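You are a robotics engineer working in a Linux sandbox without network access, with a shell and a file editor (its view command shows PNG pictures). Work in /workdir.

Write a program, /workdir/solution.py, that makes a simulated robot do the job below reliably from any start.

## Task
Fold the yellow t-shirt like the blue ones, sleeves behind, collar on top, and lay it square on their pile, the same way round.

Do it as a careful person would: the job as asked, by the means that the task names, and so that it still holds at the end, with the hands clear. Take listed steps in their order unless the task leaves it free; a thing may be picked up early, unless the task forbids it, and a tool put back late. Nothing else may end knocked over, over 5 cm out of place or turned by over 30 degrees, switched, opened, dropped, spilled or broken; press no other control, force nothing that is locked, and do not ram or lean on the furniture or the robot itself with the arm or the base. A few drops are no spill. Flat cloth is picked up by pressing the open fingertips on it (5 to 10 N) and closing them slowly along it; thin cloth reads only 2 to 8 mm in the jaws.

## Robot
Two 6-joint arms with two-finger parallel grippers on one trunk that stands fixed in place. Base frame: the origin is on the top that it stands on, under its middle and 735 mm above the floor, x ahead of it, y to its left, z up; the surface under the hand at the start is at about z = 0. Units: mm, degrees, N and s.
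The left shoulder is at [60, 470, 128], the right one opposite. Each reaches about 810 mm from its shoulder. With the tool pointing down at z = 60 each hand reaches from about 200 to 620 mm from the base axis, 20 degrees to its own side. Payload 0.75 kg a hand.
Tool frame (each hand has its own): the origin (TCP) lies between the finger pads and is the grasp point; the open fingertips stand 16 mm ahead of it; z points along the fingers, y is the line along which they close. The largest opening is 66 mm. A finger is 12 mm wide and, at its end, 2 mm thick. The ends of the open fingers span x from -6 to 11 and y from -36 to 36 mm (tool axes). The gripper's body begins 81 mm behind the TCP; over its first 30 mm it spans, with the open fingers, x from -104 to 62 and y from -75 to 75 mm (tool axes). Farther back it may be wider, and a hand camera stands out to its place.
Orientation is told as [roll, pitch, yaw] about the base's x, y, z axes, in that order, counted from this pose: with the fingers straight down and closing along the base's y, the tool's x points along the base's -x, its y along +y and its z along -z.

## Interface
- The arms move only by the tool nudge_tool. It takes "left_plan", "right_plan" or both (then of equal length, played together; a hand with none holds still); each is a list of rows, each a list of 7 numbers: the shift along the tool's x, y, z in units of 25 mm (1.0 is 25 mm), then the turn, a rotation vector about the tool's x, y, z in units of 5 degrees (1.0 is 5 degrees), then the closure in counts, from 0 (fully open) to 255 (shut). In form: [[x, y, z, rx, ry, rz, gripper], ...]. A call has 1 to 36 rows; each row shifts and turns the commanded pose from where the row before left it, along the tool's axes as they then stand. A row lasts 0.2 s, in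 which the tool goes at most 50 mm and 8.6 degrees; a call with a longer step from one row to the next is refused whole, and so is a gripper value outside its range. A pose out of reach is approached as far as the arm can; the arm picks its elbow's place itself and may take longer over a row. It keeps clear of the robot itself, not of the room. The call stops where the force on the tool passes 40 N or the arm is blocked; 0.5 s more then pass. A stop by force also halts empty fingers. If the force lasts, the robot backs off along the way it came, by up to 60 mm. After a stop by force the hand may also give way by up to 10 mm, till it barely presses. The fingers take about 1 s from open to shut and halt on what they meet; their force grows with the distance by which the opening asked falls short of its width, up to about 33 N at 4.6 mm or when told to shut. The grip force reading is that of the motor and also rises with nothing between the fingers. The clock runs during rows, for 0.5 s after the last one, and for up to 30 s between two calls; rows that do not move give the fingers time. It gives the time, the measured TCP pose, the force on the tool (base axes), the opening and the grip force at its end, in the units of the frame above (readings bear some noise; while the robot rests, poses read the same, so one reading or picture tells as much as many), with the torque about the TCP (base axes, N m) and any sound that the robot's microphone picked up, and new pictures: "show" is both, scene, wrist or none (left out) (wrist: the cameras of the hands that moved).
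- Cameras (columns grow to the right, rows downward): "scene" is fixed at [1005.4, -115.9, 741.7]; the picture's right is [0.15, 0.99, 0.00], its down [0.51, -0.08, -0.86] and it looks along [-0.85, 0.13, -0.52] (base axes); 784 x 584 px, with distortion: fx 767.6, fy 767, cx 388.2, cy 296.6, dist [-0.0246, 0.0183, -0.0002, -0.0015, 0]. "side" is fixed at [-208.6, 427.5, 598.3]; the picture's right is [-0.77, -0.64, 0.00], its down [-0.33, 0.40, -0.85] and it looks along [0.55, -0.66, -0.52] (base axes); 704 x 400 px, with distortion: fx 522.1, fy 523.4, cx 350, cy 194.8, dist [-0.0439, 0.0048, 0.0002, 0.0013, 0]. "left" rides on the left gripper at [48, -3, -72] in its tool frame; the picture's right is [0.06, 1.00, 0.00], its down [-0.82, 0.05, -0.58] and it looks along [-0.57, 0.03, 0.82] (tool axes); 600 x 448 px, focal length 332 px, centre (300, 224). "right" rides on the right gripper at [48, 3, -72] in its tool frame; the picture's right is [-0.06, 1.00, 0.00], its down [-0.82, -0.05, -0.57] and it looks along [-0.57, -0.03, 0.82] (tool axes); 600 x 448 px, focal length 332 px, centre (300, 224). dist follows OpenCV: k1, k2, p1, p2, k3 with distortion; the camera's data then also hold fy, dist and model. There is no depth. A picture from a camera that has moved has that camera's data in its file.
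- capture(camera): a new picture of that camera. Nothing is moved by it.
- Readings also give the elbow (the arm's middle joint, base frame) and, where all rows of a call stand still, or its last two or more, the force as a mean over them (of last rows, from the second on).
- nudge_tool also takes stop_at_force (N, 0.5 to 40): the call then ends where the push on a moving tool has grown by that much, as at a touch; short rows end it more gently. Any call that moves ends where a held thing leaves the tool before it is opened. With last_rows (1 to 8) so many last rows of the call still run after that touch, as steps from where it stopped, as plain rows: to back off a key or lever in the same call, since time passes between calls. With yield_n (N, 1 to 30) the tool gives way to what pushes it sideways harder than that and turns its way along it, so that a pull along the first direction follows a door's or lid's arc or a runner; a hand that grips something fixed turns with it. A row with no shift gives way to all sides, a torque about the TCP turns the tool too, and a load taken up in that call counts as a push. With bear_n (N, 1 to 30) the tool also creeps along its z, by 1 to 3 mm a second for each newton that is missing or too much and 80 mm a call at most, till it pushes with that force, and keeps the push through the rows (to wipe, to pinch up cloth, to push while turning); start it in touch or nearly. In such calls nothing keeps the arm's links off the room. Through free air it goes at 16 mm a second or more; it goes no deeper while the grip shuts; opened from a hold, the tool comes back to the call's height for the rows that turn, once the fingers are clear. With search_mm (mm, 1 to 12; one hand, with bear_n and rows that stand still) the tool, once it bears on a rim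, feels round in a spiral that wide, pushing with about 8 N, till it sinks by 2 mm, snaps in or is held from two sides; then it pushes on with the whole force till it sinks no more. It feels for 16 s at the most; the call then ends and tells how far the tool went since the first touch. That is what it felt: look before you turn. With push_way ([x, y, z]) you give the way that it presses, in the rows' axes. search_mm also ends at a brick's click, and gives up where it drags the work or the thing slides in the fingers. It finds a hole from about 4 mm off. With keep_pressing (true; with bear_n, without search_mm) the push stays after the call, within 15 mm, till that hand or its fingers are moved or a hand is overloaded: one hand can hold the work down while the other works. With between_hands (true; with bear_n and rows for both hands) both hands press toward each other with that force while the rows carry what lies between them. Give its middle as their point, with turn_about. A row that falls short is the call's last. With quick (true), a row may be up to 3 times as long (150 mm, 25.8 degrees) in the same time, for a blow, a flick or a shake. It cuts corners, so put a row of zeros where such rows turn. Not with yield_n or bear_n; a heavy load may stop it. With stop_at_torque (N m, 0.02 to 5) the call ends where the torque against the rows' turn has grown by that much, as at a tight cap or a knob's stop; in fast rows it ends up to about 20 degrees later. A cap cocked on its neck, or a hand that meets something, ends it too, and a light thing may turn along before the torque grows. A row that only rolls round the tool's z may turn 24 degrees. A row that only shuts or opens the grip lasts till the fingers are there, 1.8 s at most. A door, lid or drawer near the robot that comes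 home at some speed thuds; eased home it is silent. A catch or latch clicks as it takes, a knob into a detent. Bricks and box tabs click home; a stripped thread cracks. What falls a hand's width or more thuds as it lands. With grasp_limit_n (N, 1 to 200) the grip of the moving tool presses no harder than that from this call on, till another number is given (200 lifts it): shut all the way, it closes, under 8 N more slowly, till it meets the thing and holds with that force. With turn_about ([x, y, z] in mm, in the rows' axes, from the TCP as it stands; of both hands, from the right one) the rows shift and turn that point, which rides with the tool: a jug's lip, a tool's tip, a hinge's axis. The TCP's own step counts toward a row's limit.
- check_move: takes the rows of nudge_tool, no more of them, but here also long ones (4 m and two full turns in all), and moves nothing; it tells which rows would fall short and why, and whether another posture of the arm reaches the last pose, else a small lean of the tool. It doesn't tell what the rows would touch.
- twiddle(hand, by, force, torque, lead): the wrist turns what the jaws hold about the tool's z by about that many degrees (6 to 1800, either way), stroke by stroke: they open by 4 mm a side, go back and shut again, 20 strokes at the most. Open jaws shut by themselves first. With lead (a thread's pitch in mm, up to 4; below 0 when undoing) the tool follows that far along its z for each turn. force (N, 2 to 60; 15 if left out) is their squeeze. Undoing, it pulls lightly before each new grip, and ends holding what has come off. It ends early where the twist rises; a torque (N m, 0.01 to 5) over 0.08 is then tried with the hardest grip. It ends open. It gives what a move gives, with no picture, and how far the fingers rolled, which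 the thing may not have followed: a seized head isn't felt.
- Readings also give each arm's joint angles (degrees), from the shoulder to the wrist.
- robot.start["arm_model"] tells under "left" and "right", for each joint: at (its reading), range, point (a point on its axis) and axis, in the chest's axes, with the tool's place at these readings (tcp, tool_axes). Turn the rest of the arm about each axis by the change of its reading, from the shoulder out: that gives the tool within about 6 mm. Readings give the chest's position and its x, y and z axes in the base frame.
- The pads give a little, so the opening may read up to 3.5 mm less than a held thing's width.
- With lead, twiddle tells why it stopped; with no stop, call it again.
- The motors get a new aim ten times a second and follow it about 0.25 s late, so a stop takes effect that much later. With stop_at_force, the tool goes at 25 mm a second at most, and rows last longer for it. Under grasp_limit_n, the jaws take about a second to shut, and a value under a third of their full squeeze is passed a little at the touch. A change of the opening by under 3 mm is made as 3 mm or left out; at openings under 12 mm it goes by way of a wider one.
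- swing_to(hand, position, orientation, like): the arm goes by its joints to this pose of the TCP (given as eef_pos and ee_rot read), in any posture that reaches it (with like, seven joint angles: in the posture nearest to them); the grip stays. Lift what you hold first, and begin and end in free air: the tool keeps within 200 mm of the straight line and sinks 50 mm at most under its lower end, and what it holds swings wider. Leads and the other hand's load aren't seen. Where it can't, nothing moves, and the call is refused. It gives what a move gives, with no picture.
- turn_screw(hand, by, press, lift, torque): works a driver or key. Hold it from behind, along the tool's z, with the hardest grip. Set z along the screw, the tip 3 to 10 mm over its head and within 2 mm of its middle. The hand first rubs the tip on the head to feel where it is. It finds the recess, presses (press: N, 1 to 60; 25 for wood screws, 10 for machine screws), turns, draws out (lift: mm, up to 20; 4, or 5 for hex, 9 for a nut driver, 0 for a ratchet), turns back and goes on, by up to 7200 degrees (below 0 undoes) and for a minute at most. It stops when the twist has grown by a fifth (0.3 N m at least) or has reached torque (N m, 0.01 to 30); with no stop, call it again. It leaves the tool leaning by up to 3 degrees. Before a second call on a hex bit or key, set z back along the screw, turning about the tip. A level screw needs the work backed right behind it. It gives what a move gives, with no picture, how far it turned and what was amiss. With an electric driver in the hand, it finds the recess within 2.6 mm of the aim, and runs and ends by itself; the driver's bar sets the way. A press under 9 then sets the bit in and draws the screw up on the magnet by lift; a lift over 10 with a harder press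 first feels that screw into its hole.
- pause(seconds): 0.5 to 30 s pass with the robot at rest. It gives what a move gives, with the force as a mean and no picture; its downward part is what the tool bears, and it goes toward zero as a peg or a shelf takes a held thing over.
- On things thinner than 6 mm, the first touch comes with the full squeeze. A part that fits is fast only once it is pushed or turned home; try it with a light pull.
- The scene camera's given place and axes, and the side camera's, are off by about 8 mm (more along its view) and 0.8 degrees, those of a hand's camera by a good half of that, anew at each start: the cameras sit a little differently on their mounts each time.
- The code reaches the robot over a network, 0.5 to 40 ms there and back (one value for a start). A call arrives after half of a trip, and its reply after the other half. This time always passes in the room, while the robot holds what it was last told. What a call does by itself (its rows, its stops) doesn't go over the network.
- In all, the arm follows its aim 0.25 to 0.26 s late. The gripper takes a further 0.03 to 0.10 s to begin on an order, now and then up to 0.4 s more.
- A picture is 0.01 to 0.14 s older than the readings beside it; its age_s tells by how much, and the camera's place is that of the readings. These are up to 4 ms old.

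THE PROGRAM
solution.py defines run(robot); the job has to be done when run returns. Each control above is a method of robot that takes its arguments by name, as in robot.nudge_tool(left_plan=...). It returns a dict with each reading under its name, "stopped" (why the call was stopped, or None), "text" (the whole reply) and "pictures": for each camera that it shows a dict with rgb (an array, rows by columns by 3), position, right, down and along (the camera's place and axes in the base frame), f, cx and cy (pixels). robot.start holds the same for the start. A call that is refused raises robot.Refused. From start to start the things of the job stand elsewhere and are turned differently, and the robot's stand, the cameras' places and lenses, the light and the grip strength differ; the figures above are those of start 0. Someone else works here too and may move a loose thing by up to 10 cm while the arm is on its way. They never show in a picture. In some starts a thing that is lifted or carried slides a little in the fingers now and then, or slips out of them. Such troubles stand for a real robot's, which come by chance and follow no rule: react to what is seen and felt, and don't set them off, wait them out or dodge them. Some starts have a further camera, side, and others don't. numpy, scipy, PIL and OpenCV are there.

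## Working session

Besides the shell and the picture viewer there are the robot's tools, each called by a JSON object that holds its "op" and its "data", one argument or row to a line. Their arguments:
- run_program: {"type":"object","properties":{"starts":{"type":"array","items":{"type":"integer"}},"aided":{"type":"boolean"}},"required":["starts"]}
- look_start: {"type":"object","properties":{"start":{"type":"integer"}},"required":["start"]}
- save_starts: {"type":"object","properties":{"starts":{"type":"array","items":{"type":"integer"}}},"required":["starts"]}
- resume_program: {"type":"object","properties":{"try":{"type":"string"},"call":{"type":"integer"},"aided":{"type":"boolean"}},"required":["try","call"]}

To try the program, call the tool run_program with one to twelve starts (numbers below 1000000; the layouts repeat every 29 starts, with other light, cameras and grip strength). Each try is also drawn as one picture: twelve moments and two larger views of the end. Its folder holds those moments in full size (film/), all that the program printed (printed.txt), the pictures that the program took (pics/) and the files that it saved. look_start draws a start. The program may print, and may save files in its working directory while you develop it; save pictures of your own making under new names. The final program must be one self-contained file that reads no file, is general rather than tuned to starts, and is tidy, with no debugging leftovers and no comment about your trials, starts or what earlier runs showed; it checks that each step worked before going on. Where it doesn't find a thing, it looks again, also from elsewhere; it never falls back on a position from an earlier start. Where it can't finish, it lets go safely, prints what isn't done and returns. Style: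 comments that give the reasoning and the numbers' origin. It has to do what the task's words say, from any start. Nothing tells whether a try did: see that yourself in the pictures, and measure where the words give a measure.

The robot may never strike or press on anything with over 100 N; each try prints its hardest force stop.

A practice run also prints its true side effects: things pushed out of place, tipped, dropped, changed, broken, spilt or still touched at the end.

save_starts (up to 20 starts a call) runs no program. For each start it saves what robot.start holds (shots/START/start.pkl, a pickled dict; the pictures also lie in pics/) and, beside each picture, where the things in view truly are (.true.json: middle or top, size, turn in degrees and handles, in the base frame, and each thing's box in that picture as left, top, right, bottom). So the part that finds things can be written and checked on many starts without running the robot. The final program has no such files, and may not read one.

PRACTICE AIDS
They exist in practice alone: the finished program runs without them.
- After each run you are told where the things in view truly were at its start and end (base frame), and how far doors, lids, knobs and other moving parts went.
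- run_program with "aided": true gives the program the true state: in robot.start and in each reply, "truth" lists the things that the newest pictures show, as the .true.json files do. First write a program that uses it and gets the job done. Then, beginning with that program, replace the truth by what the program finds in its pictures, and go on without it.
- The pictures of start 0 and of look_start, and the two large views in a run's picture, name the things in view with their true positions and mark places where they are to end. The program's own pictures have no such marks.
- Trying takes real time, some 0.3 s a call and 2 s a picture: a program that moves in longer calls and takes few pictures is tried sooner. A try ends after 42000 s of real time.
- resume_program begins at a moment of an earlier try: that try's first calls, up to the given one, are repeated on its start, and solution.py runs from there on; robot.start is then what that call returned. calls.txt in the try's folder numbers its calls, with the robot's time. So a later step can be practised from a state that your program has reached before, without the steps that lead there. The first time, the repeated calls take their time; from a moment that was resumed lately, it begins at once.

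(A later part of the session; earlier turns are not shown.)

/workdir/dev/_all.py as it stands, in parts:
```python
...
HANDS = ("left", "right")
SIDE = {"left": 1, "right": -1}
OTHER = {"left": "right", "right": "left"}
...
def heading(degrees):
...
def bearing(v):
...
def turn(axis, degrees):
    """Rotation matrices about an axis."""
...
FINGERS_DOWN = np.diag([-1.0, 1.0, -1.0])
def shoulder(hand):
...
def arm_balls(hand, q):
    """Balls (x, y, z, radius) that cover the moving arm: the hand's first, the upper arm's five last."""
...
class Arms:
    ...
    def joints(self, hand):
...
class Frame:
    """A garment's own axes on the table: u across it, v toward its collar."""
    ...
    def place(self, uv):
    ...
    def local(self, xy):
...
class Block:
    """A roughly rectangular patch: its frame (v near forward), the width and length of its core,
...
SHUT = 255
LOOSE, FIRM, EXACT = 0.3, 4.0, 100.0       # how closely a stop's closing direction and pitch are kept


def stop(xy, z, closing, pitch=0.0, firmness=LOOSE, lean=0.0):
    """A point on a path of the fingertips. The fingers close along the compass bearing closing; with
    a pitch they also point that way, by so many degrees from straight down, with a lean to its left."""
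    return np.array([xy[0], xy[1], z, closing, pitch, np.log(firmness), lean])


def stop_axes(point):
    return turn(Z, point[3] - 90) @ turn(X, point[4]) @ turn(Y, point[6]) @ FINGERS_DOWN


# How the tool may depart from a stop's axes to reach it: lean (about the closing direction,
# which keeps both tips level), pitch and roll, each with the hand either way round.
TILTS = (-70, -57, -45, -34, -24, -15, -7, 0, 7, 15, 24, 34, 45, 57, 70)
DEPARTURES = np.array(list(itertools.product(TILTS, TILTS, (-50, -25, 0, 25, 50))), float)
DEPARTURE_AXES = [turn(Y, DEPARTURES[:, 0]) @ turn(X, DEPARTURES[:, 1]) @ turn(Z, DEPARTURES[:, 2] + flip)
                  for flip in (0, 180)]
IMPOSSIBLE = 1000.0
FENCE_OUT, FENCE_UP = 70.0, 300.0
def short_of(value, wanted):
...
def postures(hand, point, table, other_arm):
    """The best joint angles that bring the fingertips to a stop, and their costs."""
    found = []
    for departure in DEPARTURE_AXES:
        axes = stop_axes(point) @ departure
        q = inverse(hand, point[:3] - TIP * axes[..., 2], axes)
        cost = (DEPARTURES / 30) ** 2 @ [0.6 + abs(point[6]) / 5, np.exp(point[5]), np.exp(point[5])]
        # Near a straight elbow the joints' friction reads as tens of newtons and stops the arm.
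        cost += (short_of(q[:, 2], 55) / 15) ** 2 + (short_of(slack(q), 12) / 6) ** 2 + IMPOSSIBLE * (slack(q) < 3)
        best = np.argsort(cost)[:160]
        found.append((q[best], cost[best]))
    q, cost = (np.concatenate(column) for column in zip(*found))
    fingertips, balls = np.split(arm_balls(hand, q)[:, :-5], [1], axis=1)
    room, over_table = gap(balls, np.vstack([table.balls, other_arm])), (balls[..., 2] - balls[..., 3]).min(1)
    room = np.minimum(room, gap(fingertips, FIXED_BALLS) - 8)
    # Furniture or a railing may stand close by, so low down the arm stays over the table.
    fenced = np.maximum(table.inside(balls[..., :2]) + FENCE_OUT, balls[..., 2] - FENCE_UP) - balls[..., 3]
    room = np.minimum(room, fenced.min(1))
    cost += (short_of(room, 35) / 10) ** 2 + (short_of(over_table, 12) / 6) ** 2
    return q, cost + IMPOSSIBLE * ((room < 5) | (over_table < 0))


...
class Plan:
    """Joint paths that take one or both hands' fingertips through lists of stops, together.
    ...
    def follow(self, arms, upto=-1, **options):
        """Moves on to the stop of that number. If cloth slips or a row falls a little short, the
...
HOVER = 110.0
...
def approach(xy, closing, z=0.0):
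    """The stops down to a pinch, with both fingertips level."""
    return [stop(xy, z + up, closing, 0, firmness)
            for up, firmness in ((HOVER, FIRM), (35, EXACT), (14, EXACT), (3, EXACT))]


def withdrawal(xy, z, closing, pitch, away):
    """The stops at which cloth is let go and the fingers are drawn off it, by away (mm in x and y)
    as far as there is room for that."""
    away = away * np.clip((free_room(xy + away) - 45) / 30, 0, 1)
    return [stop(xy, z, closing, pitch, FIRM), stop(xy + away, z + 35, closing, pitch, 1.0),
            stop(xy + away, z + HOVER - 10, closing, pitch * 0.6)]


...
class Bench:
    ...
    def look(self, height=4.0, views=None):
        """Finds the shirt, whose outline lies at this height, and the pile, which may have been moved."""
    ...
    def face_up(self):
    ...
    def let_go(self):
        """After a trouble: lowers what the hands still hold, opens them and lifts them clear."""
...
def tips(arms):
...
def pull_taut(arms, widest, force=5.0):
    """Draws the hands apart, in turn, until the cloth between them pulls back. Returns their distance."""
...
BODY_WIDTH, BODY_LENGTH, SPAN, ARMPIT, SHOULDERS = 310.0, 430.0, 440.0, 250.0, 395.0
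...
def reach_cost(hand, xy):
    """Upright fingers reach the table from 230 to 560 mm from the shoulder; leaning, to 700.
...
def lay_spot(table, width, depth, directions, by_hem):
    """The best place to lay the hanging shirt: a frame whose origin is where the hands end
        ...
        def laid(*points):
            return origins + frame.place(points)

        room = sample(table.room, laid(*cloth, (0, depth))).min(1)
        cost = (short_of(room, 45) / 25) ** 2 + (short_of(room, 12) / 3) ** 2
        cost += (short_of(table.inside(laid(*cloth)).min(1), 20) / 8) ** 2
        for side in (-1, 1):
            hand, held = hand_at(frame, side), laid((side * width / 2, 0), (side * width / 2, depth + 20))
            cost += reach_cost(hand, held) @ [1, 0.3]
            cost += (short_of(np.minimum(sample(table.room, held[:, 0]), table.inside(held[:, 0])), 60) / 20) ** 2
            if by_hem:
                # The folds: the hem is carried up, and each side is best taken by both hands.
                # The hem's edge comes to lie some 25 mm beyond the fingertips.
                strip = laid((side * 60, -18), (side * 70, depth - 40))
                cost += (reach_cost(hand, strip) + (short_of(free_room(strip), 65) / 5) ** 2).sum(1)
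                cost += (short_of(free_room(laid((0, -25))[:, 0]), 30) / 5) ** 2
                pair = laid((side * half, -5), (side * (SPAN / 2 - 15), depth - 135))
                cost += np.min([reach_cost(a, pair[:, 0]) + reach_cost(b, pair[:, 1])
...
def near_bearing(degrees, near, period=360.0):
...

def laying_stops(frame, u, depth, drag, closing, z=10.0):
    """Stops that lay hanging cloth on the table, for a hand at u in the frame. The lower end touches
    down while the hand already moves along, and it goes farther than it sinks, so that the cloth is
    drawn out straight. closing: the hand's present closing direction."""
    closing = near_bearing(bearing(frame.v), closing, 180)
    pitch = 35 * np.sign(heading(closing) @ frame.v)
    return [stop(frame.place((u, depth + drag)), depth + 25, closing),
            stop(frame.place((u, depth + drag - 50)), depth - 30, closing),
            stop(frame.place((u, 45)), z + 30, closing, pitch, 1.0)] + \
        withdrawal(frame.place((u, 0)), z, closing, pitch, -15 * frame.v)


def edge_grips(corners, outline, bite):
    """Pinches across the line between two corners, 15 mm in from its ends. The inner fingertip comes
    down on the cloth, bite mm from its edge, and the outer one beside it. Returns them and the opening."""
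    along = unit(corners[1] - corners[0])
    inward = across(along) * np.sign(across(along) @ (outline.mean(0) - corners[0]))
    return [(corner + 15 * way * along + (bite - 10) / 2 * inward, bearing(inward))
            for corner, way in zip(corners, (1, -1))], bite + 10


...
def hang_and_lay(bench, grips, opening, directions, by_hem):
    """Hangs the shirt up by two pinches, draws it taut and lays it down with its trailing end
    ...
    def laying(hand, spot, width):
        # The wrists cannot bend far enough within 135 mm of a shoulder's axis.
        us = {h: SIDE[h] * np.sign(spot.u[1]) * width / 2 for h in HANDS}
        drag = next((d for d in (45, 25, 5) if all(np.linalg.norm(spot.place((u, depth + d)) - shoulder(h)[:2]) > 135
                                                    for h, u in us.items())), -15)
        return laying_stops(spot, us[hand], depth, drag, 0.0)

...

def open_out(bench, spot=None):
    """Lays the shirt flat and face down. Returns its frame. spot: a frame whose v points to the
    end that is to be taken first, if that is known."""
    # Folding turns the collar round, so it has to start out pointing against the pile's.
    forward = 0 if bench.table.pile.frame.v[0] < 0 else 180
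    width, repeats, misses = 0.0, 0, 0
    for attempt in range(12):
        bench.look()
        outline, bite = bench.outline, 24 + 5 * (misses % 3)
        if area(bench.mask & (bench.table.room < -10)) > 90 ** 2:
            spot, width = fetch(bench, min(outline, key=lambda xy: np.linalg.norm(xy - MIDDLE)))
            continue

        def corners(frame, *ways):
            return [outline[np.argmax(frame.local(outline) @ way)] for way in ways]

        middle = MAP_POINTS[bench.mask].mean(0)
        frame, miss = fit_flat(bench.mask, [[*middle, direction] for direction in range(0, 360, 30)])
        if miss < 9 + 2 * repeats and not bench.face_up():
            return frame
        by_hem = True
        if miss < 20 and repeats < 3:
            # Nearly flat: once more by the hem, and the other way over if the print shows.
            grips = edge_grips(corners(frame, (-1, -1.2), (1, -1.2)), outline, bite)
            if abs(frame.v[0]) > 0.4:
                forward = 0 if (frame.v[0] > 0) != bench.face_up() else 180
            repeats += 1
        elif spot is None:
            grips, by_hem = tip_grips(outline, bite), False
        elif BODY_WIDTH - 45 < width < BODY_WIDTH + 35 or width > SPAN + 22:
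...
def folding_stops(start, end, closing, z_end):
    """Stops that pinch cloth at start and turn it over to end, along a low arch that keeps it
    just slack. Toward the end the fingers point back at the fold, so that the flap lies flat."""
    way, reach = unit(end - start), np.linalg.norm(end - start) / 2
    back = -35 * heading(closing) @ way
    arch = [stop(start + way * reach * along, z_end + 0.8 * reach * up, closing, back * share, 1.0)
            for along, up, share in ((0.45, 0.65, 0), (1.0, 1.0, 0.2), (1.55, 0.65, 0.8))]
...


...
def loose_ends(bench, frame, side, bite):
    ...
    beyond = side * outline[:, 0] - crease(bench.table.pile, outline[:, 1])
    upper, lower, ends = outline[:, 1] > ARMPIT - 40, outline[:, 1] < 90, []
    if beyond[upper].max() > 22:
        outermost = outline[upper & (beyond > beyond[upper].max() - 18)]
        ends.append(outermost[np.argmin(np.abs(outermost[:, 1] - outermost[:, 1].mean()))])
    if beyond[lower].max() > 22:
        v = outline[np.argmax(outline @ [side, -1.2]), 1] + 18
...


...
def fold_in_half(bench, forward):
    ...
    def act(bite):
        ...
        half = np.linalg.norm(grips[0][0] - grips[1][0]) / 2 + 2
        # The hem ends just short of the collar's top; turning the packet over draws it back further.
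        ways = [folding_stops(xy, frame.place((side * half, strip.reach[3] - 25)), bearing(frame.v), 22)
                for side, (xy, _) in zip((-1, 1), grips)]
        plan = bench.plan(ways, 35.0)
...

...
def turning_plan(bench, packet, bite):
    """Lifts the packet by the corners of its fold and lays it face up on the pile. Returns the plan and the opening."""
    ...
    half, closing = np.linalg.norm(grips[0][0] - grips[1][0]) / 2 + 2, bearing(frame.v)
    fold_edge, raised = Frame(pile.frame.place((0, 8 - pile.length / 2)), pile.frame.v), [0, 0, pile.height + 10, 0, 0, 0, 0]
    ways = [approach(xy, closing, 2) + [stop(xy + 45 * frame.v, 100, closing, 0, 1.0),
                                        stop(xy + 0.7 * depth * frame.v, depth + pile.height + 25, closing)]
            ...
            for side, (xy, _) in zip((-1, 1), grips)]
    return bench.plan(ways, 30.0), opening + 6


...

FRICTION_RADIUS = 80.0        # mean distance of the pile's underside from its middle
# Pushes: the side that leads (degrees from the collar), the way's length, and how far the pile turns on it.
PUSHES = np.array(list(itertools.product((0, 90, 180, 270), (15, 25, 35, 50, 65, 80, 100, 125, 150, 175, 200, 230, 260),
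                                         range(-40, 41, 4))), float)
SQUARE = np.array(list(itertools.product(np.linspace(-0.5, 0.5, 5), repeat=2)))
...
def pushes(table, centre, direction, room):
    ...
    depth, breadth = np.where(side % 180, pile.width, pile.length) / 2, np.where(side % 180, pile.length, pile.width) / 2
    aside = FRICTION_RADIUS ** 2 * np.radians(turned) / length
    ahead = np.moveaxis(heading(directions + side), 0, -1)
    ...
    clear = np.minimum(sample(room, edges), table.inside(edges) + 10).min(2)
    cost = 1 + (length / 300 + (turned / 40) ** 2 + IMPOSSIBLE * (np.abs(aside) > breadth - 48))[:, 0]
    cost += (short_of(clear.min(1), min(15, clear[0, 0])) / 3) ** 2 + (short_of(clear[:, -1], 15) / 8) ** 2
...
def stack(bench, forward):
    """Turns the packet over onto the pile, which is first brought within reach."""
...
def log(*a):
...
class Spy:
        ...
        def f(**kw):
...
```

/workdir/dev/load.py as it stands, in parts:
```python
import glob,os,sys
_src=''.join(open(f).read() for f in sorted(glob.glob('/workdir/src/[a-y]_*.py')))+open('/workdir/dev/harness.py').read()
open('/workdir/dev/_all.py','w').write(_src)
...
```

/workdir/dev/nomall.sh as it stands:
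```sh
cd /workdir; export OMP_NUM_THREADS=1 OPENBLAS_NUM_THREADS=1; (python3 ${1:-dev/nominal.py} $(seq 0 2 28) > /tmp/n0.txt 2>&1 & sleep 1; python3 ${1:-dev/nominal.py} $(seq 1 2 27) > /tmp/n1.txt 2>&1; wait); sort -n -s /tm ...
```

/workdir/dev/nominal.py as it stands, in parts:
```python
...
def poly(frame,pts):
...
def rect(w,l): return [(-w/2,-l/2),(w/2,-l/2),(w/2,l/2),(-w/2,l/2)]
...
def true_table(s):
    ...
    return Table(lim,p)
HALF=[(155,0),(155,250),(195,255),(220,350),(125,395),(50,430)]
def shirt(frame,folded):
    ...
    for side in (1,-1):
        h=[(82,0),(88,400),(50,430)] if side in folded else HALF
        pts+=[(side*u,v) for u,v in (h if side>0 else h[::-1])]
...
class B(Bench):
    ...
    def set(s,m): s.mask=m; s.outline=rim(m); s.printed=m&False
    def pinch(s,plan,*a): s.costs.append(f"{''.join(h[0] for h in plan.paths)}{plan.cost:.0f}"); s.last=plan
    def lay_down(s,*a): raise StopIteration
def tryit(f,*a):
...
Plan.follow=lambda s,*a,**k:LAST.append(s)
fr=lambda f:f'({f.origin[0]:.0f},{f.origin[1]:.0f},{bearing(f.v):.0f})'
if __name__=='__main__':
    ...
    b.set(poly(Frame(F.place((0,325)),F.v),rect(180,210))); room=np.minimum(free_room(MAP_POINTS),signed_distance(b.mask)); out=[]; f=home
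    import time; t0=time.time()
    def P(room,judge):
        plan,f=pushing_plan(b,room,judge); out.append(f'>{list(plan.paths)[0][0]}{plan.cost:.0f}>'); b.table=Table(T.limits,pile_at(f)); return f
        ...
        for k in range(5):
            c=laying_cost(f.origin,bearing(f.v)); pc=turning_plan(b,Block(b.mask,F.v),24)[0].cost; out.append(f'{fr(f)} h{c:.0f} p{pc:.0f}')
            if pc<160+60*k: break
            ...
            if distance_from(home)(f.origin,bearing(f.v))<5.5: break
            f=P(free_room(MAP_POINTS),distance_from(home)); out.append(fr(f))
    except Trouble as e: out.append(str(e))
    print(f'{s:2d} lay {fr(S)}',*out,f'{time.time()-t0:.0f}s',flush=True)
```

View /workdir/view/a.jpg

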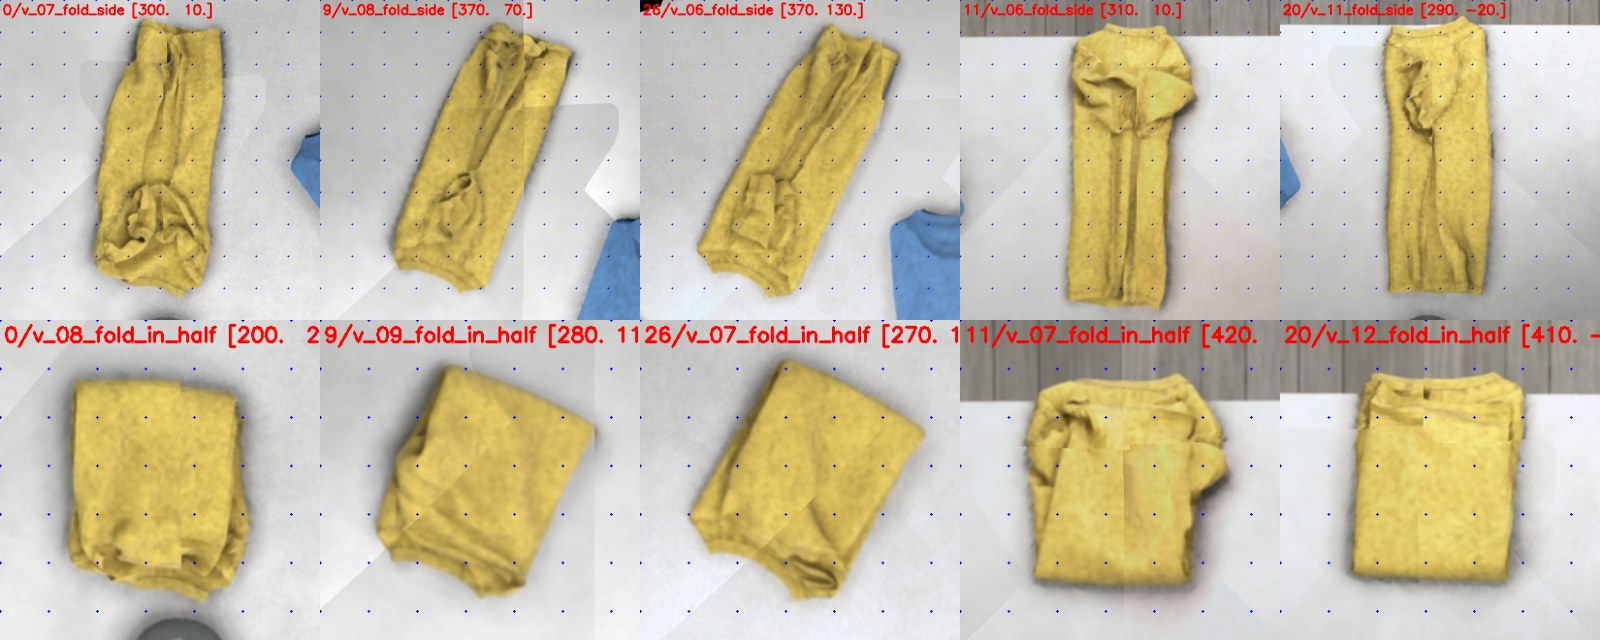

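```bash
cd /workdir && python3 dev/show.py 265 6 $(for s in 0 1 4 8 9 11 19 20 26; do ls runs/022_start$s/v_*open_out.pkl | tail -1 | sed 's/$/:540:5/'; done) runs/022_start11/v_05*.pkl:540:5 runs/022_start11/s*laid_scene.jpg:380:230:330 runs/022_start11/v_back.pkl:330:52; dev/brief.sh 022 "11 4" "fold_in_half|MEASURE" 1500 | cut -c1-1300
```

```text
== 11
7 fold_in_half c151 pr 0 171x203 0.84 | TP 20192 | PUSH ['left'] cost 2 to [292 312] 169 | FOUND [301 309] -173 TRUE [([300, 308, 31], -174), ([297, 306, 10], -176)]| TP 8960 | PUSH ['left'] cost 2 to [316 211] -169 | FOUND [315 217] -168 TRUE [([313, 215, 31], -169), ([310, 210, 10], -169)]| TP 115 | FOUND [315 217] -167 TRUE [([313, 215, 31], -169), ([310, 210, 10], -169)]| TP 117 | P117| l w5.5 [335 72 8] t[15 -1] r w9.2 [330 -55 8] t[24 0]| 
MEASURE laid c201 off [4 -14] -2 core 171 238 box [-100 -135] [103 111] fill 0.82| TRUTH in pile frame {'corners': [[-42, 110, 56], [-77, -134, 53], [75, -119, 46], [95, 75, 43]], 'own_corners': [[-43, -8, 44], [46, 7, 44], [0, 50, 47], [-21, 42, 47]], 'neck': [[7, 106, 43]], 'centre': [[-1, -38, 58]]} {'top_z': 91, 'lies_open': 0.29}| laid c202 {'own_corners': [[331, 173, 44], [297, 258, 44], [265, 204, 47], [277, 184, 47]], 'neck': [208, 199, 43], 'lies_open': 0.29, 'top_z': 91}| PUSH ['left'] cost 3 to [311 316] 173 | FOUND [317 310] 167 TRUE [([304, 310, 31], 169), ([300, 308, 10], 169)]| PUSH ['left'] cost 1 to [311 374] -157 | FOUND [313 388] -177 TRUE [([301, 380, 31], -174), ([299, 378, 10], -174)]| PUSH ['left'] cost 1 to [318 338] -173 | FOUND [315 347] -174 TRUE [([304, 340, 31], -172), ([302, 337, 10], -172)]| PUSH ['left'] cost 1 to [322 282] -174 | FOUND [319 290] -176 TRUE [([308, 284, 31], -173), ([307, 281, 10], -174)]| PUSH ['left'] cost 1 to [312 340] -168 |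 FOUND [314 338] -174 TRUE [([302, 332, 31], -172), ([301, 329, 10], -172)]| PUSH ['left'] cost 1 to [311 353] -166 | FOUND [310 353] -172 TRUE [([298, 346, 31], -169), ([298, 343, 10], -169)]| PUSH ['left'] cost 1 to [312 339] -172 | FOUND [312 346] -173 TRUE [([299, 338, 31], -171), ([298, 336, 10], -171)]
MEASURE back c286 off [-1 -3] 1 core 171 239 box [-105 -128] [93 123] fill 0.83| TRUTH in pile frame {'corners': [[-45, 107, 56], [-77, -134, 62], [78, -119, 44], [94, 76, 44]], 'own_corners': [[-44, -10, 43], [46, 7, 44], [0, 48, 47], [-21, 40, 47]], 'neck': [[4, 105, 43]], 'centre': [[-1, -39, 58]]} {'top_z': 90, 'lies_open': 0.29}| back c287 {'own_corners': [[316, 296, 43], [284, 383, 44], [251, 330, 47], [262, 310, 47]], 'neck': [194, 326, 43], 'lies_open': 0.29, 'top_z': 90}| 
== 4
6 fold_in_half c127 pr 0 162x421 0.8 | P239| l w1.9 [105 42 14] t[-47 -11] r w2.8 [90 -14 8] t[16 -15]| 
7 fold_in_half c148 pr 0 182x205 0.9 | TP 47321 | PUSH ['left'] cost 4 to [302 418] 172 | FOUND [304 414] 159 TRUE [([290, 428, 31], 160), ([287, 425, 10], 160)]| TP 27493 | PUSH ['left'] cost 2 to [209 171] 159 | FOUND [209 177] 160 TRUE [([204, 188, 31], 162), ([200, 184, 10], 161)]| TP 60 | FOUND [209 176] 160 TRUE [([204, 188, 31], 162), ([200, 184, 10], 161)]| TP 60 | P60| r w6.2 [333 -56 9] t[-25 -1] l w6.5 [332 81 11] t[8 -0]| 
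MEASURE laid c195 off [-10 -21] 0 core 195 223 box [-111 -136] [92 104] fill 0.9| TRUTH in pile frame {'corners': [[-100, -121, 48], [86, -129, 50], [86, 74, 48], [-99, 88, 53]], 'own_corners': [[-22, 55, 47], [5, 9, 67], [-3, 26, 56], [-18, 32, 67]], 'neck': [[-43, 94, 43]], 'centre': [[-11, -30, 54]]} {'top_z': 82, 'lies_open': 0.31}| laid c196 {'own_corners': [[149, 181, 47], [201, 194, 67], [183, 190, 56], [173, 178, 67]], 'neck': [106, 172, 43], 'lies_open': 0.31, 'top_z': 82}| PUSH ['left'] cost 2 to [283 362] 156 | FOUND [304 328] 153 TRUE [([282, 362, 31], 155), ([280, 360, 10], 153)]| PUSH ['left'] cost 1 to [361 439] 153 | FOUND [357 429] 148 TRUE [([336, 461, 31], 151), ([336, 458, 10], 148)]| PUSH ['left'] cost 44 to [328 448] 144 | FOUND [343 436] 146 TRUE [([323, 468, 31], 151), ([325, 464, 10], 147)]| PUSH ['left'] cost 1 to [357 457] 150 | FOUND [349 444] 148 TRUE [([329, 476, 31], 151), ([331, 471, 10], 148)]| PUSH ['left'] cost 1 to [356 457] 152 | FOUND [353 448] 149 TRUE [([332, 479, 31], 152), ([334, 475, 10], 149)]| PUSH ['left'] cost 35 to [332 462] 145 | FOUND [349 451] 148 TRUE [([327, 482, 31], 151), ([329, 477, 10], 148)]| PUSH ['left'] cost 22 to [337 459] 144 | FOUND [348 450] 148 TRUE [([327, 482, 31], 151), ([329, 477, 10], 148)]| BACK False| 
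MEASURE back c278 off [4 0] -1 core 189 220 box [-96 -114] [102 124] fill 0.9| TRUTH in pile frame {'corners': [[-105, -114, 53], [86, -129, 49], [85, 73, 48], [-101, 94, 44]], 'own_corners': [[-21, 55, 46], [5, 10, 67], [-3, 25, 55], [-18, 33, 67]], 'neck': [[-44, 94, 43]], 'centre': [[-11, -30, 54]]} {'top_z': 82, 'lies_open': 0.31}| back c279 {'own_corners': [[268, 490, 46], [321, 492, 67], [303, 491, 55], [289, 482, 67]], 'neck': [223, 489, 43], 'lies_open': 0.31, 'top_z': 82}| 
```

View /workdir/view/a.jpg

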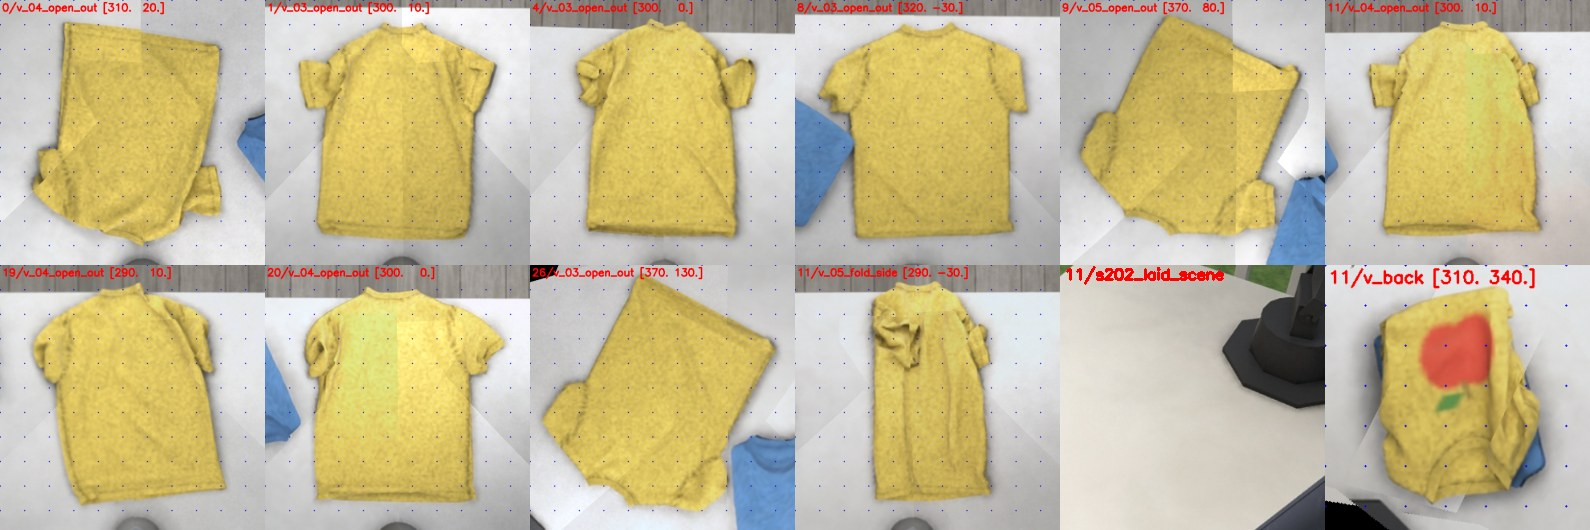

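```bash
cd /workdir && for s in 0 1 4 8 9 11 20 26; do echo -n "$s: "; grep "^TRUTH" runs/022_start$s/log.txt | head -1 | sed -E "s/TRUTH in pile frame //; s/'own_corners.*'neck'/neck/; s/[{}']//g"; grep "^LOOK" runs/022_start$s/log.txt | tail -3 | awk '{printf "%s %s; ", $3, $NF}'; echo; done; cat > /tmp/h.py <<'EOF'
import sys; sys.path.insert(0,'/workdir/dev')
from nominal import *
for s in (3,10,13,0):
    T=true_table(s); S=lay_spot(T,300,415,np.arange(-50,51,10)+180,True); print(s,fr(S),T.limits.tolist())
    for drag in (45,25):
      for hand in HANDS:
        st=laying_stops(S,SIDE[hand]*np.sign(S.u[1])*150,415,drag,0.)
        print(' ',drag,hand,[(p[:3].round().tolist(),round(postures(hand,p,T,np.zeros((0,4)))[1].min())) for p in st[:4]])
EOF
python3 /tmp/h.py; grep LAY_SPOT runs/022_start{3,10,13}/log.txt | sed -n '3p;14p;27p'
```

```text
0: corners: [[-99, 43, 54], [-78, -144, 53], [89, -129, 48], [54, 84, 45]], neck: [[-19, 81, 44]], centre: [[-3, -39, 56]] top_z: 80.0, lies_open: 0.29
fold_side 44.0]; fold_side 42.0]; fold_in_half 47.0]; 
1: corners: [[-93, 73, 42], [-82, -129, 62], [80, -130, 56], [95, 78, 43]], neck: [[8, 96, 43]], centre: [[1, -33, 56]] top_z: 82.0, lies_open: 0.31
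fold_side 38.0]; fold_side 44.0]; fold_in_half 45.0]; 
4: corners: [[-100, -121, 48], [86, -129, 50], [86, 74, 48], [-99, 88, 53]], neck: [[-43, 94, 43]], centre: [[-11, -30, 54]] top_z: 82.0, lies_open: 0.31
fold_side 35.0]; fold_in_half 36.0]; fold_in_half 45.0]; 
8: corners: [[-90, -123, 55], [77, -132, 62], [104, 61, 45], [-81, 86, 51]], neck: [[8, 83, 43]], centre: [[1, -29, 57]] top_z: 79.0, lies_open: 0.28
fold_side 31.0]; fold_side 40.0]; fold_in_half 42.0]; 
9: corners: [[-76, -147, 53], [81, -135, 56], [82, 56, 50], [-89, 53, 48]], neck: [[-5, 61, 43]], centre: [[-7, -48, 56]] top_z: 84.0, lies_open: 0.26
fold_side 41.0]; fold_side 39.0]; fold_in_half 62.0]; 
11: corners: [[-42, 110, 56], [-77, -134, 53], [75, -119, 46], [95, 75, 43]], neck: [[7, 106, 43]], centre: [[-1, -38, 58]] top_z: 91.0, lies_open: 0.29
fold_side 43.0]; fold_side 42.0]; fold_in_half 53.0]; 
20: corners: [[-86, 70, 49], [-84, -137, 48], [53, -147, 53], [78, 69, 42]], neck: [[3, 82, 43]], centre: [[-2, -45, 55]] top_z: 83.0, lies_open: 0.27
fold_side 38.0]; fold_side 44.0]; fold_in_half 44.0]; 
26: corners: [[-78, 80, 49], [-81, -126, 49], [88, -122, 56], [97, 82, 47]], neck: [[8, 85, 43]], centre: [[0, -33, 57]] top_z: 80.0, lies_open: 0.29
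fold_side 40.0]; fold_side 48.0]; fold_in_half 54.0]; 
3 (500,90,180) [[-154.0, -598.0], [562.0, 680.0]]
  45 left [([40.0, 240.0, 440.0], 0), ([90.0, 240.0, 385.0], 0), ([455.0, 240.0, 40.0], 0), ([500.0, 240.0, 10.0], 2)]
  45 right [([40.0, -60.0, 440.0], 5), ([90.0, -60.0, 385.0], 0), ([455.0, -60.0, 40.0], 1), ([500.0, -60.0, 10.0], 2)]
  25 left [([60.0, 240.0, 440.0], 0), ([110.0, 240.0, 385.0], 0), ([455.0, 240.0, 40.0], 0), ([500.0, 240.0, 10.0], 2)]
  25 right [([60.0, -60.0, 440.0], 2), ([110.0, -60.0, 385.0], 0), ([455.0, -60.0, 40.0], 1), ([500.0, -60.0, 10.0], 2)]
10 (520,30,170) [[-56.0, -686.0], [660.0, 698.0]]
  45 left [([93.0, 258.0, 440.0], 0), ([142.0, 249.0, 385.0], 0), ([502.0, 186.0, 40.0], 1), ([546.0, 178.0, 10.0], 2)]
  45 right [([41.0, -38.0, 440.0], 1013), ([90.0, -47.0, 385.0], 0), ([450.0, -110.0, 40.0], 0), ([494.0, -118.0, 10.0], 1)]
  25 left [([113.0, 254.0, 440.0], 0), ([162.0, 245.0, 385.0], 0), ([502.0, 186.0, 40.0], 1), ([546.0, 178.0, 10.0], 2)]
  25 right [([61.0, -41.0, 440.0], 4), ([110.0, -50.0, 385.0], 0), ([450.0, -110.0, 40.0], 0), ([494.0, -118.0, 10.0], 1)]
13 (520,45,170) [[-54.0, -596.0], [662.0, 682.0]]
  45 left [([93.0, 273.0, 440.0], 0), ([142.0, 264.0, 385.0], 0), ([502.0, 201.0, 40.0], 1), ([546.0, 193.0, 10.0], 2)]
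  45 right [([41.0, -23.0, 440.0], 1018), ([90.0, -32.0, 385.0], 1), ([450.0, -95.0, 40.0], 0), ([494.0, -103.0, 10.0], 1)]
  25 left [([113.0, 269.0, 440.0], 0), ([162.0, 260.0, 385.0], 0), ([502.0, 201.0, 40.0], 1), ([546.0, 193.0, 10.0], 2)]
  25 right [([61.0, -26.0, 440.0], 7), ([110.0, -35.0, 385.0], 1), ([450.0, -95.0, 40.0], 0), ([494.0, -103.0, 10.0], 1)]
0 (500,0,170) [[-54.0, -682.0], [664.0, 604.0]]
  45 left [([73.0, 228.0, 440.0], 0), ([122.0, 219.0, 385.0], 0), ([482.0, 156.0, 40.0], 1), ([526.0, 148.0, 10.0], 2)]
  45 right [([21.0, -68.0, 440.0], 5), ([70.0, -77.0, 385.0], 0), ([430.0, -140.0, 40.0], 0), ([474.0, -148.0, 10.0], 0)]
  25 left [([93.0, 224.0, 440.0], 0), ([142.0, 215.0, 385.0], 0), ([482.0, 156.0, 40.0], 1), ([526.0, 148.0, 10.0], 2)]
  25 right [([41.0, -71.0, 440.0], 2), ([90.0, -80.0, 385.0], 0), ([430.0, -140.0, 40.0], 0), ([474.0, -148.0, 10.0], 0)]
runs/022_start3/log.txt:LAY_SPOT [510.  45.] 170 (0.2s)
runs/022_start3/log.txt:LAY_SPOT [500.  90.] 180 (0.2s)
runs/022_start10/log.txt:LAY_SPOT [520.  30.] 170 (0.2s)
```

```bash
cd /workdir && cat > dev/ed.py <<'EOF'
A,B,C,D,E,F,G,H=('/workdir/src/'+n+'.py' for n in('a_arm','b_see','c_move','d_grip','e_spread','f_fold','g_pile','h_run'))
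def sub(f,a,b,n=1):
    s=open(f).read(); assert s.count(a)==n,(f,a,s.count(a)); open(f,'w').write(s.replace(a,b))
def between(f,a,b,new):
    s=open(f).read(); i=s.index(a); j=s.index(b,i) if b else len(s); open(f,'w').write(s[:i]+new+s[j:])
EOF
python3 - <<'EOF'
import sys; sys.path.insert(0,'dev')
from ed import *
sub(D,"""LOOSE, FIRM, EXACT = 0.3, 4.0, 100.0       # how closely a stop's closing direction and pitch are kept
""","""# How closely a stop's pitch and its closing direction are kept.
LOOSE, EASY, FIRM, LEVEL, EXACT = (0.3, 0.3), (1, 1), (4, 4), (100, 12), (100, 100)
""")
sub(D,"np.array([xy[0], xy[1], z, closing, pitch, np.log(firmness), lean])","np.array([xy[0], xy[1], z, closing, pitch, lean, *np.log(firmness)])")
sub(D,"turn(Y, point[6]) @ FINGERS_DOWN","turn(Y, point[5]) @ FINGERS_DOWN")
between(D,"# How the tool may depart","IMPOSSIBLE = ","""# How the tool may depart from a stop's axes to reach it: lean (about the closing direction,
# which keeps both tips level), pitch and closing direction, each with the hand either way round.
TILTS = (-70, -57, -45, -34, -24, -15, -7, 0, 7, 15, 24, 34, 45, 57, 70)
DEPARTURES = np.array(list(itertools.product(TILTS, TILTS, (-45, -22, 0, 22, 45))), float)
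DEPARTURE_AXES = [turn(Z, DEPARTURES[:, 2] + flip) @ turn(Y, DEPARTURES[:, 0]) @ turn(X, DEPARTURES[:, 1])
                  for flip in (0, 180)]
""")
sub(D,"""        cost = (DEPARTURES / 30) ** 2 @ [0.6 + abs(point[6]) / 5, np.exp(point[5]), np.exp(point[5])]
""","""        cost = (DEPARTURES / 30) ** 2 @ [0.6 + abs(point[5]) / 5, *np.exp(point[6:])]
        # Pitched more, one open fingertip stands so high that the cloth slides through under it.
        cost += IMPOSSIBLE * (np.abs(DEPARTURES[:, 1]) > 7) * (point[6] > np.log(LEVEL[0] / 2))
""")
sub(D,"(short_of(q[:, 2], 55) / 15) ** 2","(short_of(q[:, 2], 55) / 12) ** 2")
sub(D,"((HOVER, FIRM), (35, EXACT), (14, EXACT), (3, EXACT))","((HOVER, FIRM), (35, LEVEL), (14, LEVEL), (3, LEVEL))")
sub(D,"closing, pitch, 1.0)","closing, pitch, EASY)")
sub(E,"closing, pitch, 1.0)","closing, pitch, EASY)")
sub(F,"back * share, 1.0)","back * share, EASY)")
sub(F,"closing, 0, 1.0)","closing, 0, EASY)")
# laying
between(E,"def laying_stops","def edge_grips",'''def laying_stops(frame, u, depth, drag, closing, floor=0.0, z=10.0):
    """Stops that lay hanging cloth on a floor of this height, for a hand at u in the frame. The lower end
    touches down while the hand already moves along, and it goes farther than it sinks, so that the cloth
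    is drawn out straight. closing: the hand's present closing direction; z: where it lets go."""
    closing = near_bearing(bearing(frame.v), closing, 180)
    pitch = 35 * np.sign(heading(closing) @ frame.v)
    return [stop(frame.place((u, depth + drag)), floor + depth + 25, closing),
            stop(frame.place((u, depth + drag - 50)), floor + depth - 30, closing),
            stop(frame.place((u, 45)), floor + z + 30, closing, pitch, EASY)] + \\
        withdrawal(frame.place((u, 0)), floor + z, closing, pitch, -15 * frame.v)


''')
between(E,"        # The wrists cannot bend far","        return laying_stops","""        # The wrists cannot bend far enough within 135 mm of a shoulder's axis, and the pole takes 75.
        us = {h: SIDE[h] * np.sign(spot.u[1]) * width / 2 for h in HANDS}
        drag = next((d for d in (45, 35, 25, 15, 5) if all(
            np.linalg.norm(spot.place((u, depth + d)) - centre) > least
            for h, u in us.items() for centre, least in ((shoulder(h)[:2], 135), (0, 75)))), -15)
""")
sub(E,"""            cost += reach_cost(hand, held) @ [1, 0.3]
""","""            cost += reach_cost(hand, held) @ [1, 0.3] + (short_of(np.linalg.norm(held[:, 1], axis=1), 75) / 5) ** 2
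""")
sub(E,"""def open_out(bench, spot=None):""",'''def sleeve_end(outline, side):
    """The middle of a sleeve's outermost part, on an outline given in the flat shirt's frame."""
    upper = outline[outline[:, 1] > ARMPIT - 40]
    outermost = upper[side * upper[:, 0] > np.max(side * upper[:, 0]) - 18]
    return outermost[np.argmin(np.abs(outermost[:, 1] - outermost[:, 1].mean()))]


def spread_sleeves(bench, frame, bite):
    """While the shirt hangs by its hem, sleeves and shoulders roll under. Drawn apart, they come out again."""
    arms, closing = bench.arms, bearing(frame.u)
    ends = [sleeve_end(frame.local(bench.outline), side) - [side * (bite - 10) / 2, 0] for side in (-1, 1)]
    plan = bench.plan([approach(xy, closing) + [stop(xy, 40, closing, 0, EASY)] for xy in frame.place(ends)])
    bench.pinch(plan, bite + 10)
    plan.follow(arms)
    half, ways = pull_taut(arms, SPAN) / 2 - 3, {}
    for hand, tip in tips(arms).items():
        side = np.sign(frame.local(tip[:2])[0])
        end = frame.place((side * half, np.clip(np.mean(ends, axis=0)[1], 305, 335)))
        ways[hand] = [stop(tip, tip[2], closing), stop(end, 35, closing, 0, EASY)] + \\
            withdrawal(end, 14, closing, -20 * side, 10 * side * frame.u)
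    bench.lay_down(Plan(ways, bench.table, {hand: arms.joints(hand) for hand in HANDS}))


def open_out(bench, spot=None):''')
between(E,"    width, repeats, misses = 0.0, 0, 0","        outline, bite","""    width, repeats, misses, spreads = 0.0, 0, 0, 0
    for attempt in range(18):
        bench.look()
""")
between(E,"        if miss < 9 + 2 * repeats","        by_hem = True","""        if miss < 14 and not bench.face_up():
            shortest = min(side * sleeve_end(frame.local(outline), side)[0] for side in (-1, 1))
            if spreads < 2 and shortest < (SPAN / 2 - 20, SPAN / 2 - 40)[spreads]:
                spreads += 1
                try:
                    spread_sleeves(bench, frame, bite)
                except Trouble:
                    bench.let_go()
                continue
            if miss < 8 + 2 * repeats:
                return frame
""")
sub(E,"        by_hem = True\n","        by_hem, spreads = True, 0\n")
between(F,"    upper, lower, ends = ","    if beyond[lower]","""    upper, lower, ends = outline[:, 1] > ARMPIT - 40, outline[:, 1] < 90, []
    if beyond[upper].max() > 22:
        ends.append(sleeve_end(outline, side))
""")
sub(F,"""        # The hem ends just short of the collar's top; turning the packet over draws it back further.
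        ways = [folding_stops(xy, frame.place((side * half, strip.reach[3] - 25)), bearing(frame.v), 22)
""","""        # The fold comes midway between the hem's two places, and that is to be a pile's length from the top.
        end = 2 * (strip.reach[3] - bench.table.pile.length) + strip.reach[1]
        ways = [folding_stops(xy, frame.place((side * half, min(end, strip.reach[3] - 22))), bearing(frame.v), 22)
""")
between(F,"    fold_edge, raised","    return bench.plan(ways, 30.0)","""    # The fold comes to lie 28 mm beyond the fingertips. The pile's top reads up to 10 mm too low.
    spot, top = Frame(pile.frame.place((0, 28 - pile.length / 2)), pile.frame.v), pile.height + 10
    ways = [approach(xy, closing, 2) + [stop(xy + 45 * frame.v, 100, closing, 0, EASY),
                                        stop(xy + 0.7 * depth * frame.v, top + depth + 15, closing)]
            + laying_stops(spot, -side * half, depth, 10, closing, top, 20)
            for side, (xy, _) in zip((-1, 1), grips)]
""")
sub(G,"""FRICTION_RADIUS = 80.0        # mean distance of the pile's underside from its middle
""","")
between(G,"    aside = FRICTION","    ahead =","""    # It rubs on the table as if it stood on its corners; the open fingertips span 33 mm to each side.
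    lever = (depth ** 2 + breadth ** 2) * np.radians(turned) / length
    aside = np.clip(lever, 48 - breadth, breadth - 48)
""")
sub(G,"IMPOSSIBLE * (np.abs(aside) > breadth - 48)","IMPOSSIBLE * (np.abs(lever - aside) > 28)")
sub(G,"range(-40, 41, 4))), float)","(-40, -32, -25, -19, -14, -10, -6, -3, 0, 3, 6, 10, 14, 19, 25, 32, 40))), float)")
s=open('dev/nominal.py').read()
s=s.replace("    import time; t0=time.time()\n","""    import time; t0=time.time(); packet=b.mask
    for by_hem,w in ((True,300),(False,420)):
        A.pull_taut=lambda *a:1/0
        try: hang_and_lay(b,[(np.array([330.,140]),0.),(np.array([330.,-140]),0.)],34,(np.arange(-50,51,10)+(fw if by_hem else np.array([[0],[180]]))).ravel(),by_hem)
        except (ZeroDivisionError,StopIteration): pass
    b.set(shirt(F,()))
    try: spread_sleeves(b,F,24)
    except ZeroDivisionError: pass
    tryit(fold_side,b,F,-1); b.set(shirt(F,(-1,))); tryit(fold_side,b,F,1); b.set(shirt(F,(-1,1))); tryit(fold_in_half,b,F.v); b.set(packet); out+=b.costs+['|']
""").replace("fr=lambda f:f'({f.origin[0]:.0f},{f.origin[1]:.0f},{bearing(f.v):.0f})'","fr=lambda f:f'({f.origin[0]:.0f},{f.origin[1]:.0f},{bearing(f.v):.0f})'")
s=s.replace("""h{c:.0f} p{pc:.0f}""","p{pc:.0f}").replace("; out.append(fr(f))","").replace(""",f'{time.time()-t0:.0f}s'""","").replace("HALF=[(155,0),(155,250),(195,255),(220,350),(125,395),(50,430)]","HALF=[(155,0),(155,250),(200,260),(220,345),(125,395),(50,430)]").replace("h=[(82,0),(88,400),(50,430)]","h=[(62,0),(85,400),(50,430)]")
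open('dev/nominal.py','w').write(s)
EOF
time bash dev/nomall.sh
```

```text
 0 lay (500,0,170) lr49 lr41 rl1 lr99 l5 lr1112 | (271,-322,35) p1245 >r1> (308,-392,21) p20838 >r2> (245,-172,11) p69 | >r2> >r1>
 1 lay (110,0,0) lr63 lr41 lr1 rl116 lr116 lr107 | (315,444,172) p28116 >l2> (303,215,-178) p72 | >l2>
 2 lay (110,-135,0) lr108 lr50 lr1 lr118 r5 lr197 | (175,125,180) p1077 >l1> (225,122,174) p52 | >l1>
 3 lay (500,90,180) lr56 lr68 rl16 lr108 l4 rl113 | (167,-238,20) p1136 >r2> (245,-220,6) p73 | >r1>
 4 lay (110,0,0) lr63 lr41 lr1 rl116 lr116 lr137 | (321,482,145) p43184 >l242> (341,468,145) p39057 >l4> (307,396,164) p22050 >l5> (285,198,-177) p66 | >l2> >l2> >l21>
 5 lay (120,-15,0) lr64 lr41 lr1 rl86 lr115 lr139 | (310,334,148) p5356 >l1> (204,164,148) p66 | >l17>
 6 lay (120,-30,0) lr66 lr41 lr10 rl82 lr139 lr140 | (416,303,-177) p9367 no hand can get behind the pile
 7 lay (530,75,170) lr66 lr65 rl15 lr99 l4 rl95 | (162,-197,21) p106 |
 8 lay (140,-90,10) lr107 lr50 lr1 rl57 lr219 lr130 | (254,247,146) p88 |
 9 lay (540,30,160) lr78 lr41 rl11 lr74 l3 rl117 | (161,-188,-22) p78 |
10 lay (520,30,170) lr56 lr42 rl43 lr113 l4 rl98 | (249,-233,-12) p75 |
11 lay (110,0,0) lr63 lr41 lr1 rl116 lr116 lr139 | (286,370,-157) p14849 >l2> (327,201,-176) p79 | >l5> >l1>
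12 lay (110,0,0) lr63 lr41 lr1 rl116 lr116 lr142 | (295,347,159) p2279 >l1> (218,190,149) p71 | >l1>
13 lay (530,45,170) lr59 lr41 rl7 lr90 l4 rl93 | (152,-234,24) p1152 >r15> (247,-205,10) p72 | >r2> >r1> >r1>
14 lay (530,75,170) lr66 lr37 rl6 lr83 l4 rl95 | (123,-192,-19) p1128 >r61> (221,-213,-5) p72 | >r1>
15 lay (110,0,0) lr63 lr41 lr1 rl116 lr116 lr107 | (394,415,-151) p42643 >l10> (254,275,-119) p12154 >l5> (181,28,-94) p130 | >r56> >l17>
16 lay (530,75,170) lr66 lr65 rl12 lr89 l4 rl95 | (169,-194,-13) p81 |
17 lay (520,30,170) lr54 lr35 rl4 lr84 l4 rl98 | (93,-240,-10) p1149 >r110> (290,-275,-10) p1146 >r1> (291,-125,9) p67 | >r19> >l36>
18 lay (120,-60,0) lr84 lr56 lr1 rl60 lr200 lr149 | (202,221,171) p65 |
19 lay (110,0,0) lr63 lr41 lr1 rl116 lr116 lr139 | (380,393,-179) p23720 >l1> (383,218,-179) p108 | >l7>
20 lay (110,0,0) lr63 lr38 lr3 rl118 lr116 lr143 | (303,320,-158) p9591 >l2> (330,199,-177) p78 | >l15>
21 lay (510,15,170) lr52 lr36 rl1 lr80 l5 lr108 | (271,-274,11) p96 |
22 lay (120,-105,0) l7 l7 lr1 rl70 r7 lr164 | (253,188,154) p65 |
23 lay (110,0,0) lr63 lr41 lr1 rl116 lr116 lr142 | (321,367,-148) p18698 >l2> (369,201,-180) p93 | >l31>
24 lay (530,45,170) lr61 lr38 rl12 lr82 l4 rl94 | (140,-228,-4) p99 |
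25 lay (110,-15,0) lr64 lr34 lr3 rl98 lr120 lr149 | (278,303,176) p112 |
26 lay (530,45,150) lr104 lr79 rl5 lr80 l3 rl126 | (179,-118,1) p1126 >r3> (214,-116,7) p98 | >r1>
27 lay (120,-60,0) rl121 rl82 lr1 rl58 lr200 lr146 | (291,242,144) p87 |
28 lay (530,60,180) lr51 lr35 rl1 rl123 l6 rl97 | (85,-229,17) p195 >r142> (257,-199,3) p64 | >r1>
real	2m40.329s
user	5m9.153s
sys	0m0.773s
```

```bash
cd /workdir && cat > /tmp/h.py <<'EOF'
import sys; sys.path.insert(0,'/workdir/dev')
from nominal import *
def why(plan,T):
    for hand,way in plan.stops.items():
        pts=np.stack([np.interp(np.arange(plan.marks[-1]+1),plan.marks,c) for c in way.T],1); o=OTHER[hand]
        for i,p in enumerate(pts):
            alone=postures(hand,p,T,np.zeros((0,4)))[1].min(); both=postures(hand,p,T,arm_balls(o,plan.paths[o][i]))[1].min() if o in plan.paths else 0
            jump=np.linalg.norm(plan.paths[hand][i]-plan.paths[hand][i-1]) if i else 0
            if max(alone,both)>60 or jump>70: print('   ',hand,i,'of',plan.marks.tolist(),p[:5].round().tolist(),round(alone),round(both),round(jump))
if __name__=='__main__':
  for s in (0,2,3,13,17,26):
    T=true_table(s); b=B(T); fw=0 if T.pile.frame.v[0]<0 else 180
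    S=lay_spot(T,300,415,np.arange(-50,51,10)+fw,True); F=Frame(S.place((0,-25)),S.v); print(s,fr(S))
    if s==0:
        b.set(shirt(F,(-1,1))); tryit(fold_in_half,b,F.v); print(b.costs); why(b.last,T); continue
    b.set(poly(Frame(F.place((0,325)),F.v),rect(180,210))); p=turning_plan(b,Block(b.mask,F.v),24)[0]; print(round(p.cost)); why(p,T)
EOF
python3 /tmp/h.py
```

```text
0 (500,0,170)
['lr1112']
    right 24 of [0, 3, 4, 5, 10, 14, 18, 22, 24, 27] [108.0, 21.0, 57.0, 170.0, -35.0] 4 1013 30
2 (110,-135,0)
1077
    right 33 of [0, 3, 4, 5, 9, 16, 33, 36, 43, 45, 47, 50] [37.0, 49.0, 283.0, 0.0, 0.0] 1012 1012 18
3 (500,90,180)
1136
    right 39 of [0, 3, 4, 5, 9, 16, 27, 30, 37, 39, 41, 44] [113.0, -338.0, 66.0, 200.0, -35.0] 1015 1015 12
13 (530,45,170)
1152
    right 39 of [0, 3, 4, 5, 9, 16, 27, 30, 37, 39, 41, 44] [106.0, -338.0, 66.0, 204.0, -35.0] 1017 1017 12
17 (520,30,170)
1149
    left 43 of [0, 3, 4, 5, 9, 16, 29, 32, 39, 41, 43, 46] [8.0, -148.0, 101.0, 170.0, -35.0] 1014 1014 3
26 (530,45,150)
1126
    left 43 of [0, 3, 4, 5, 9, 16, 29, 32, 39, 41, 43, 46] [93.0, -44.0, 101.0, 181.0, -35.0] 1011 1011 50
```

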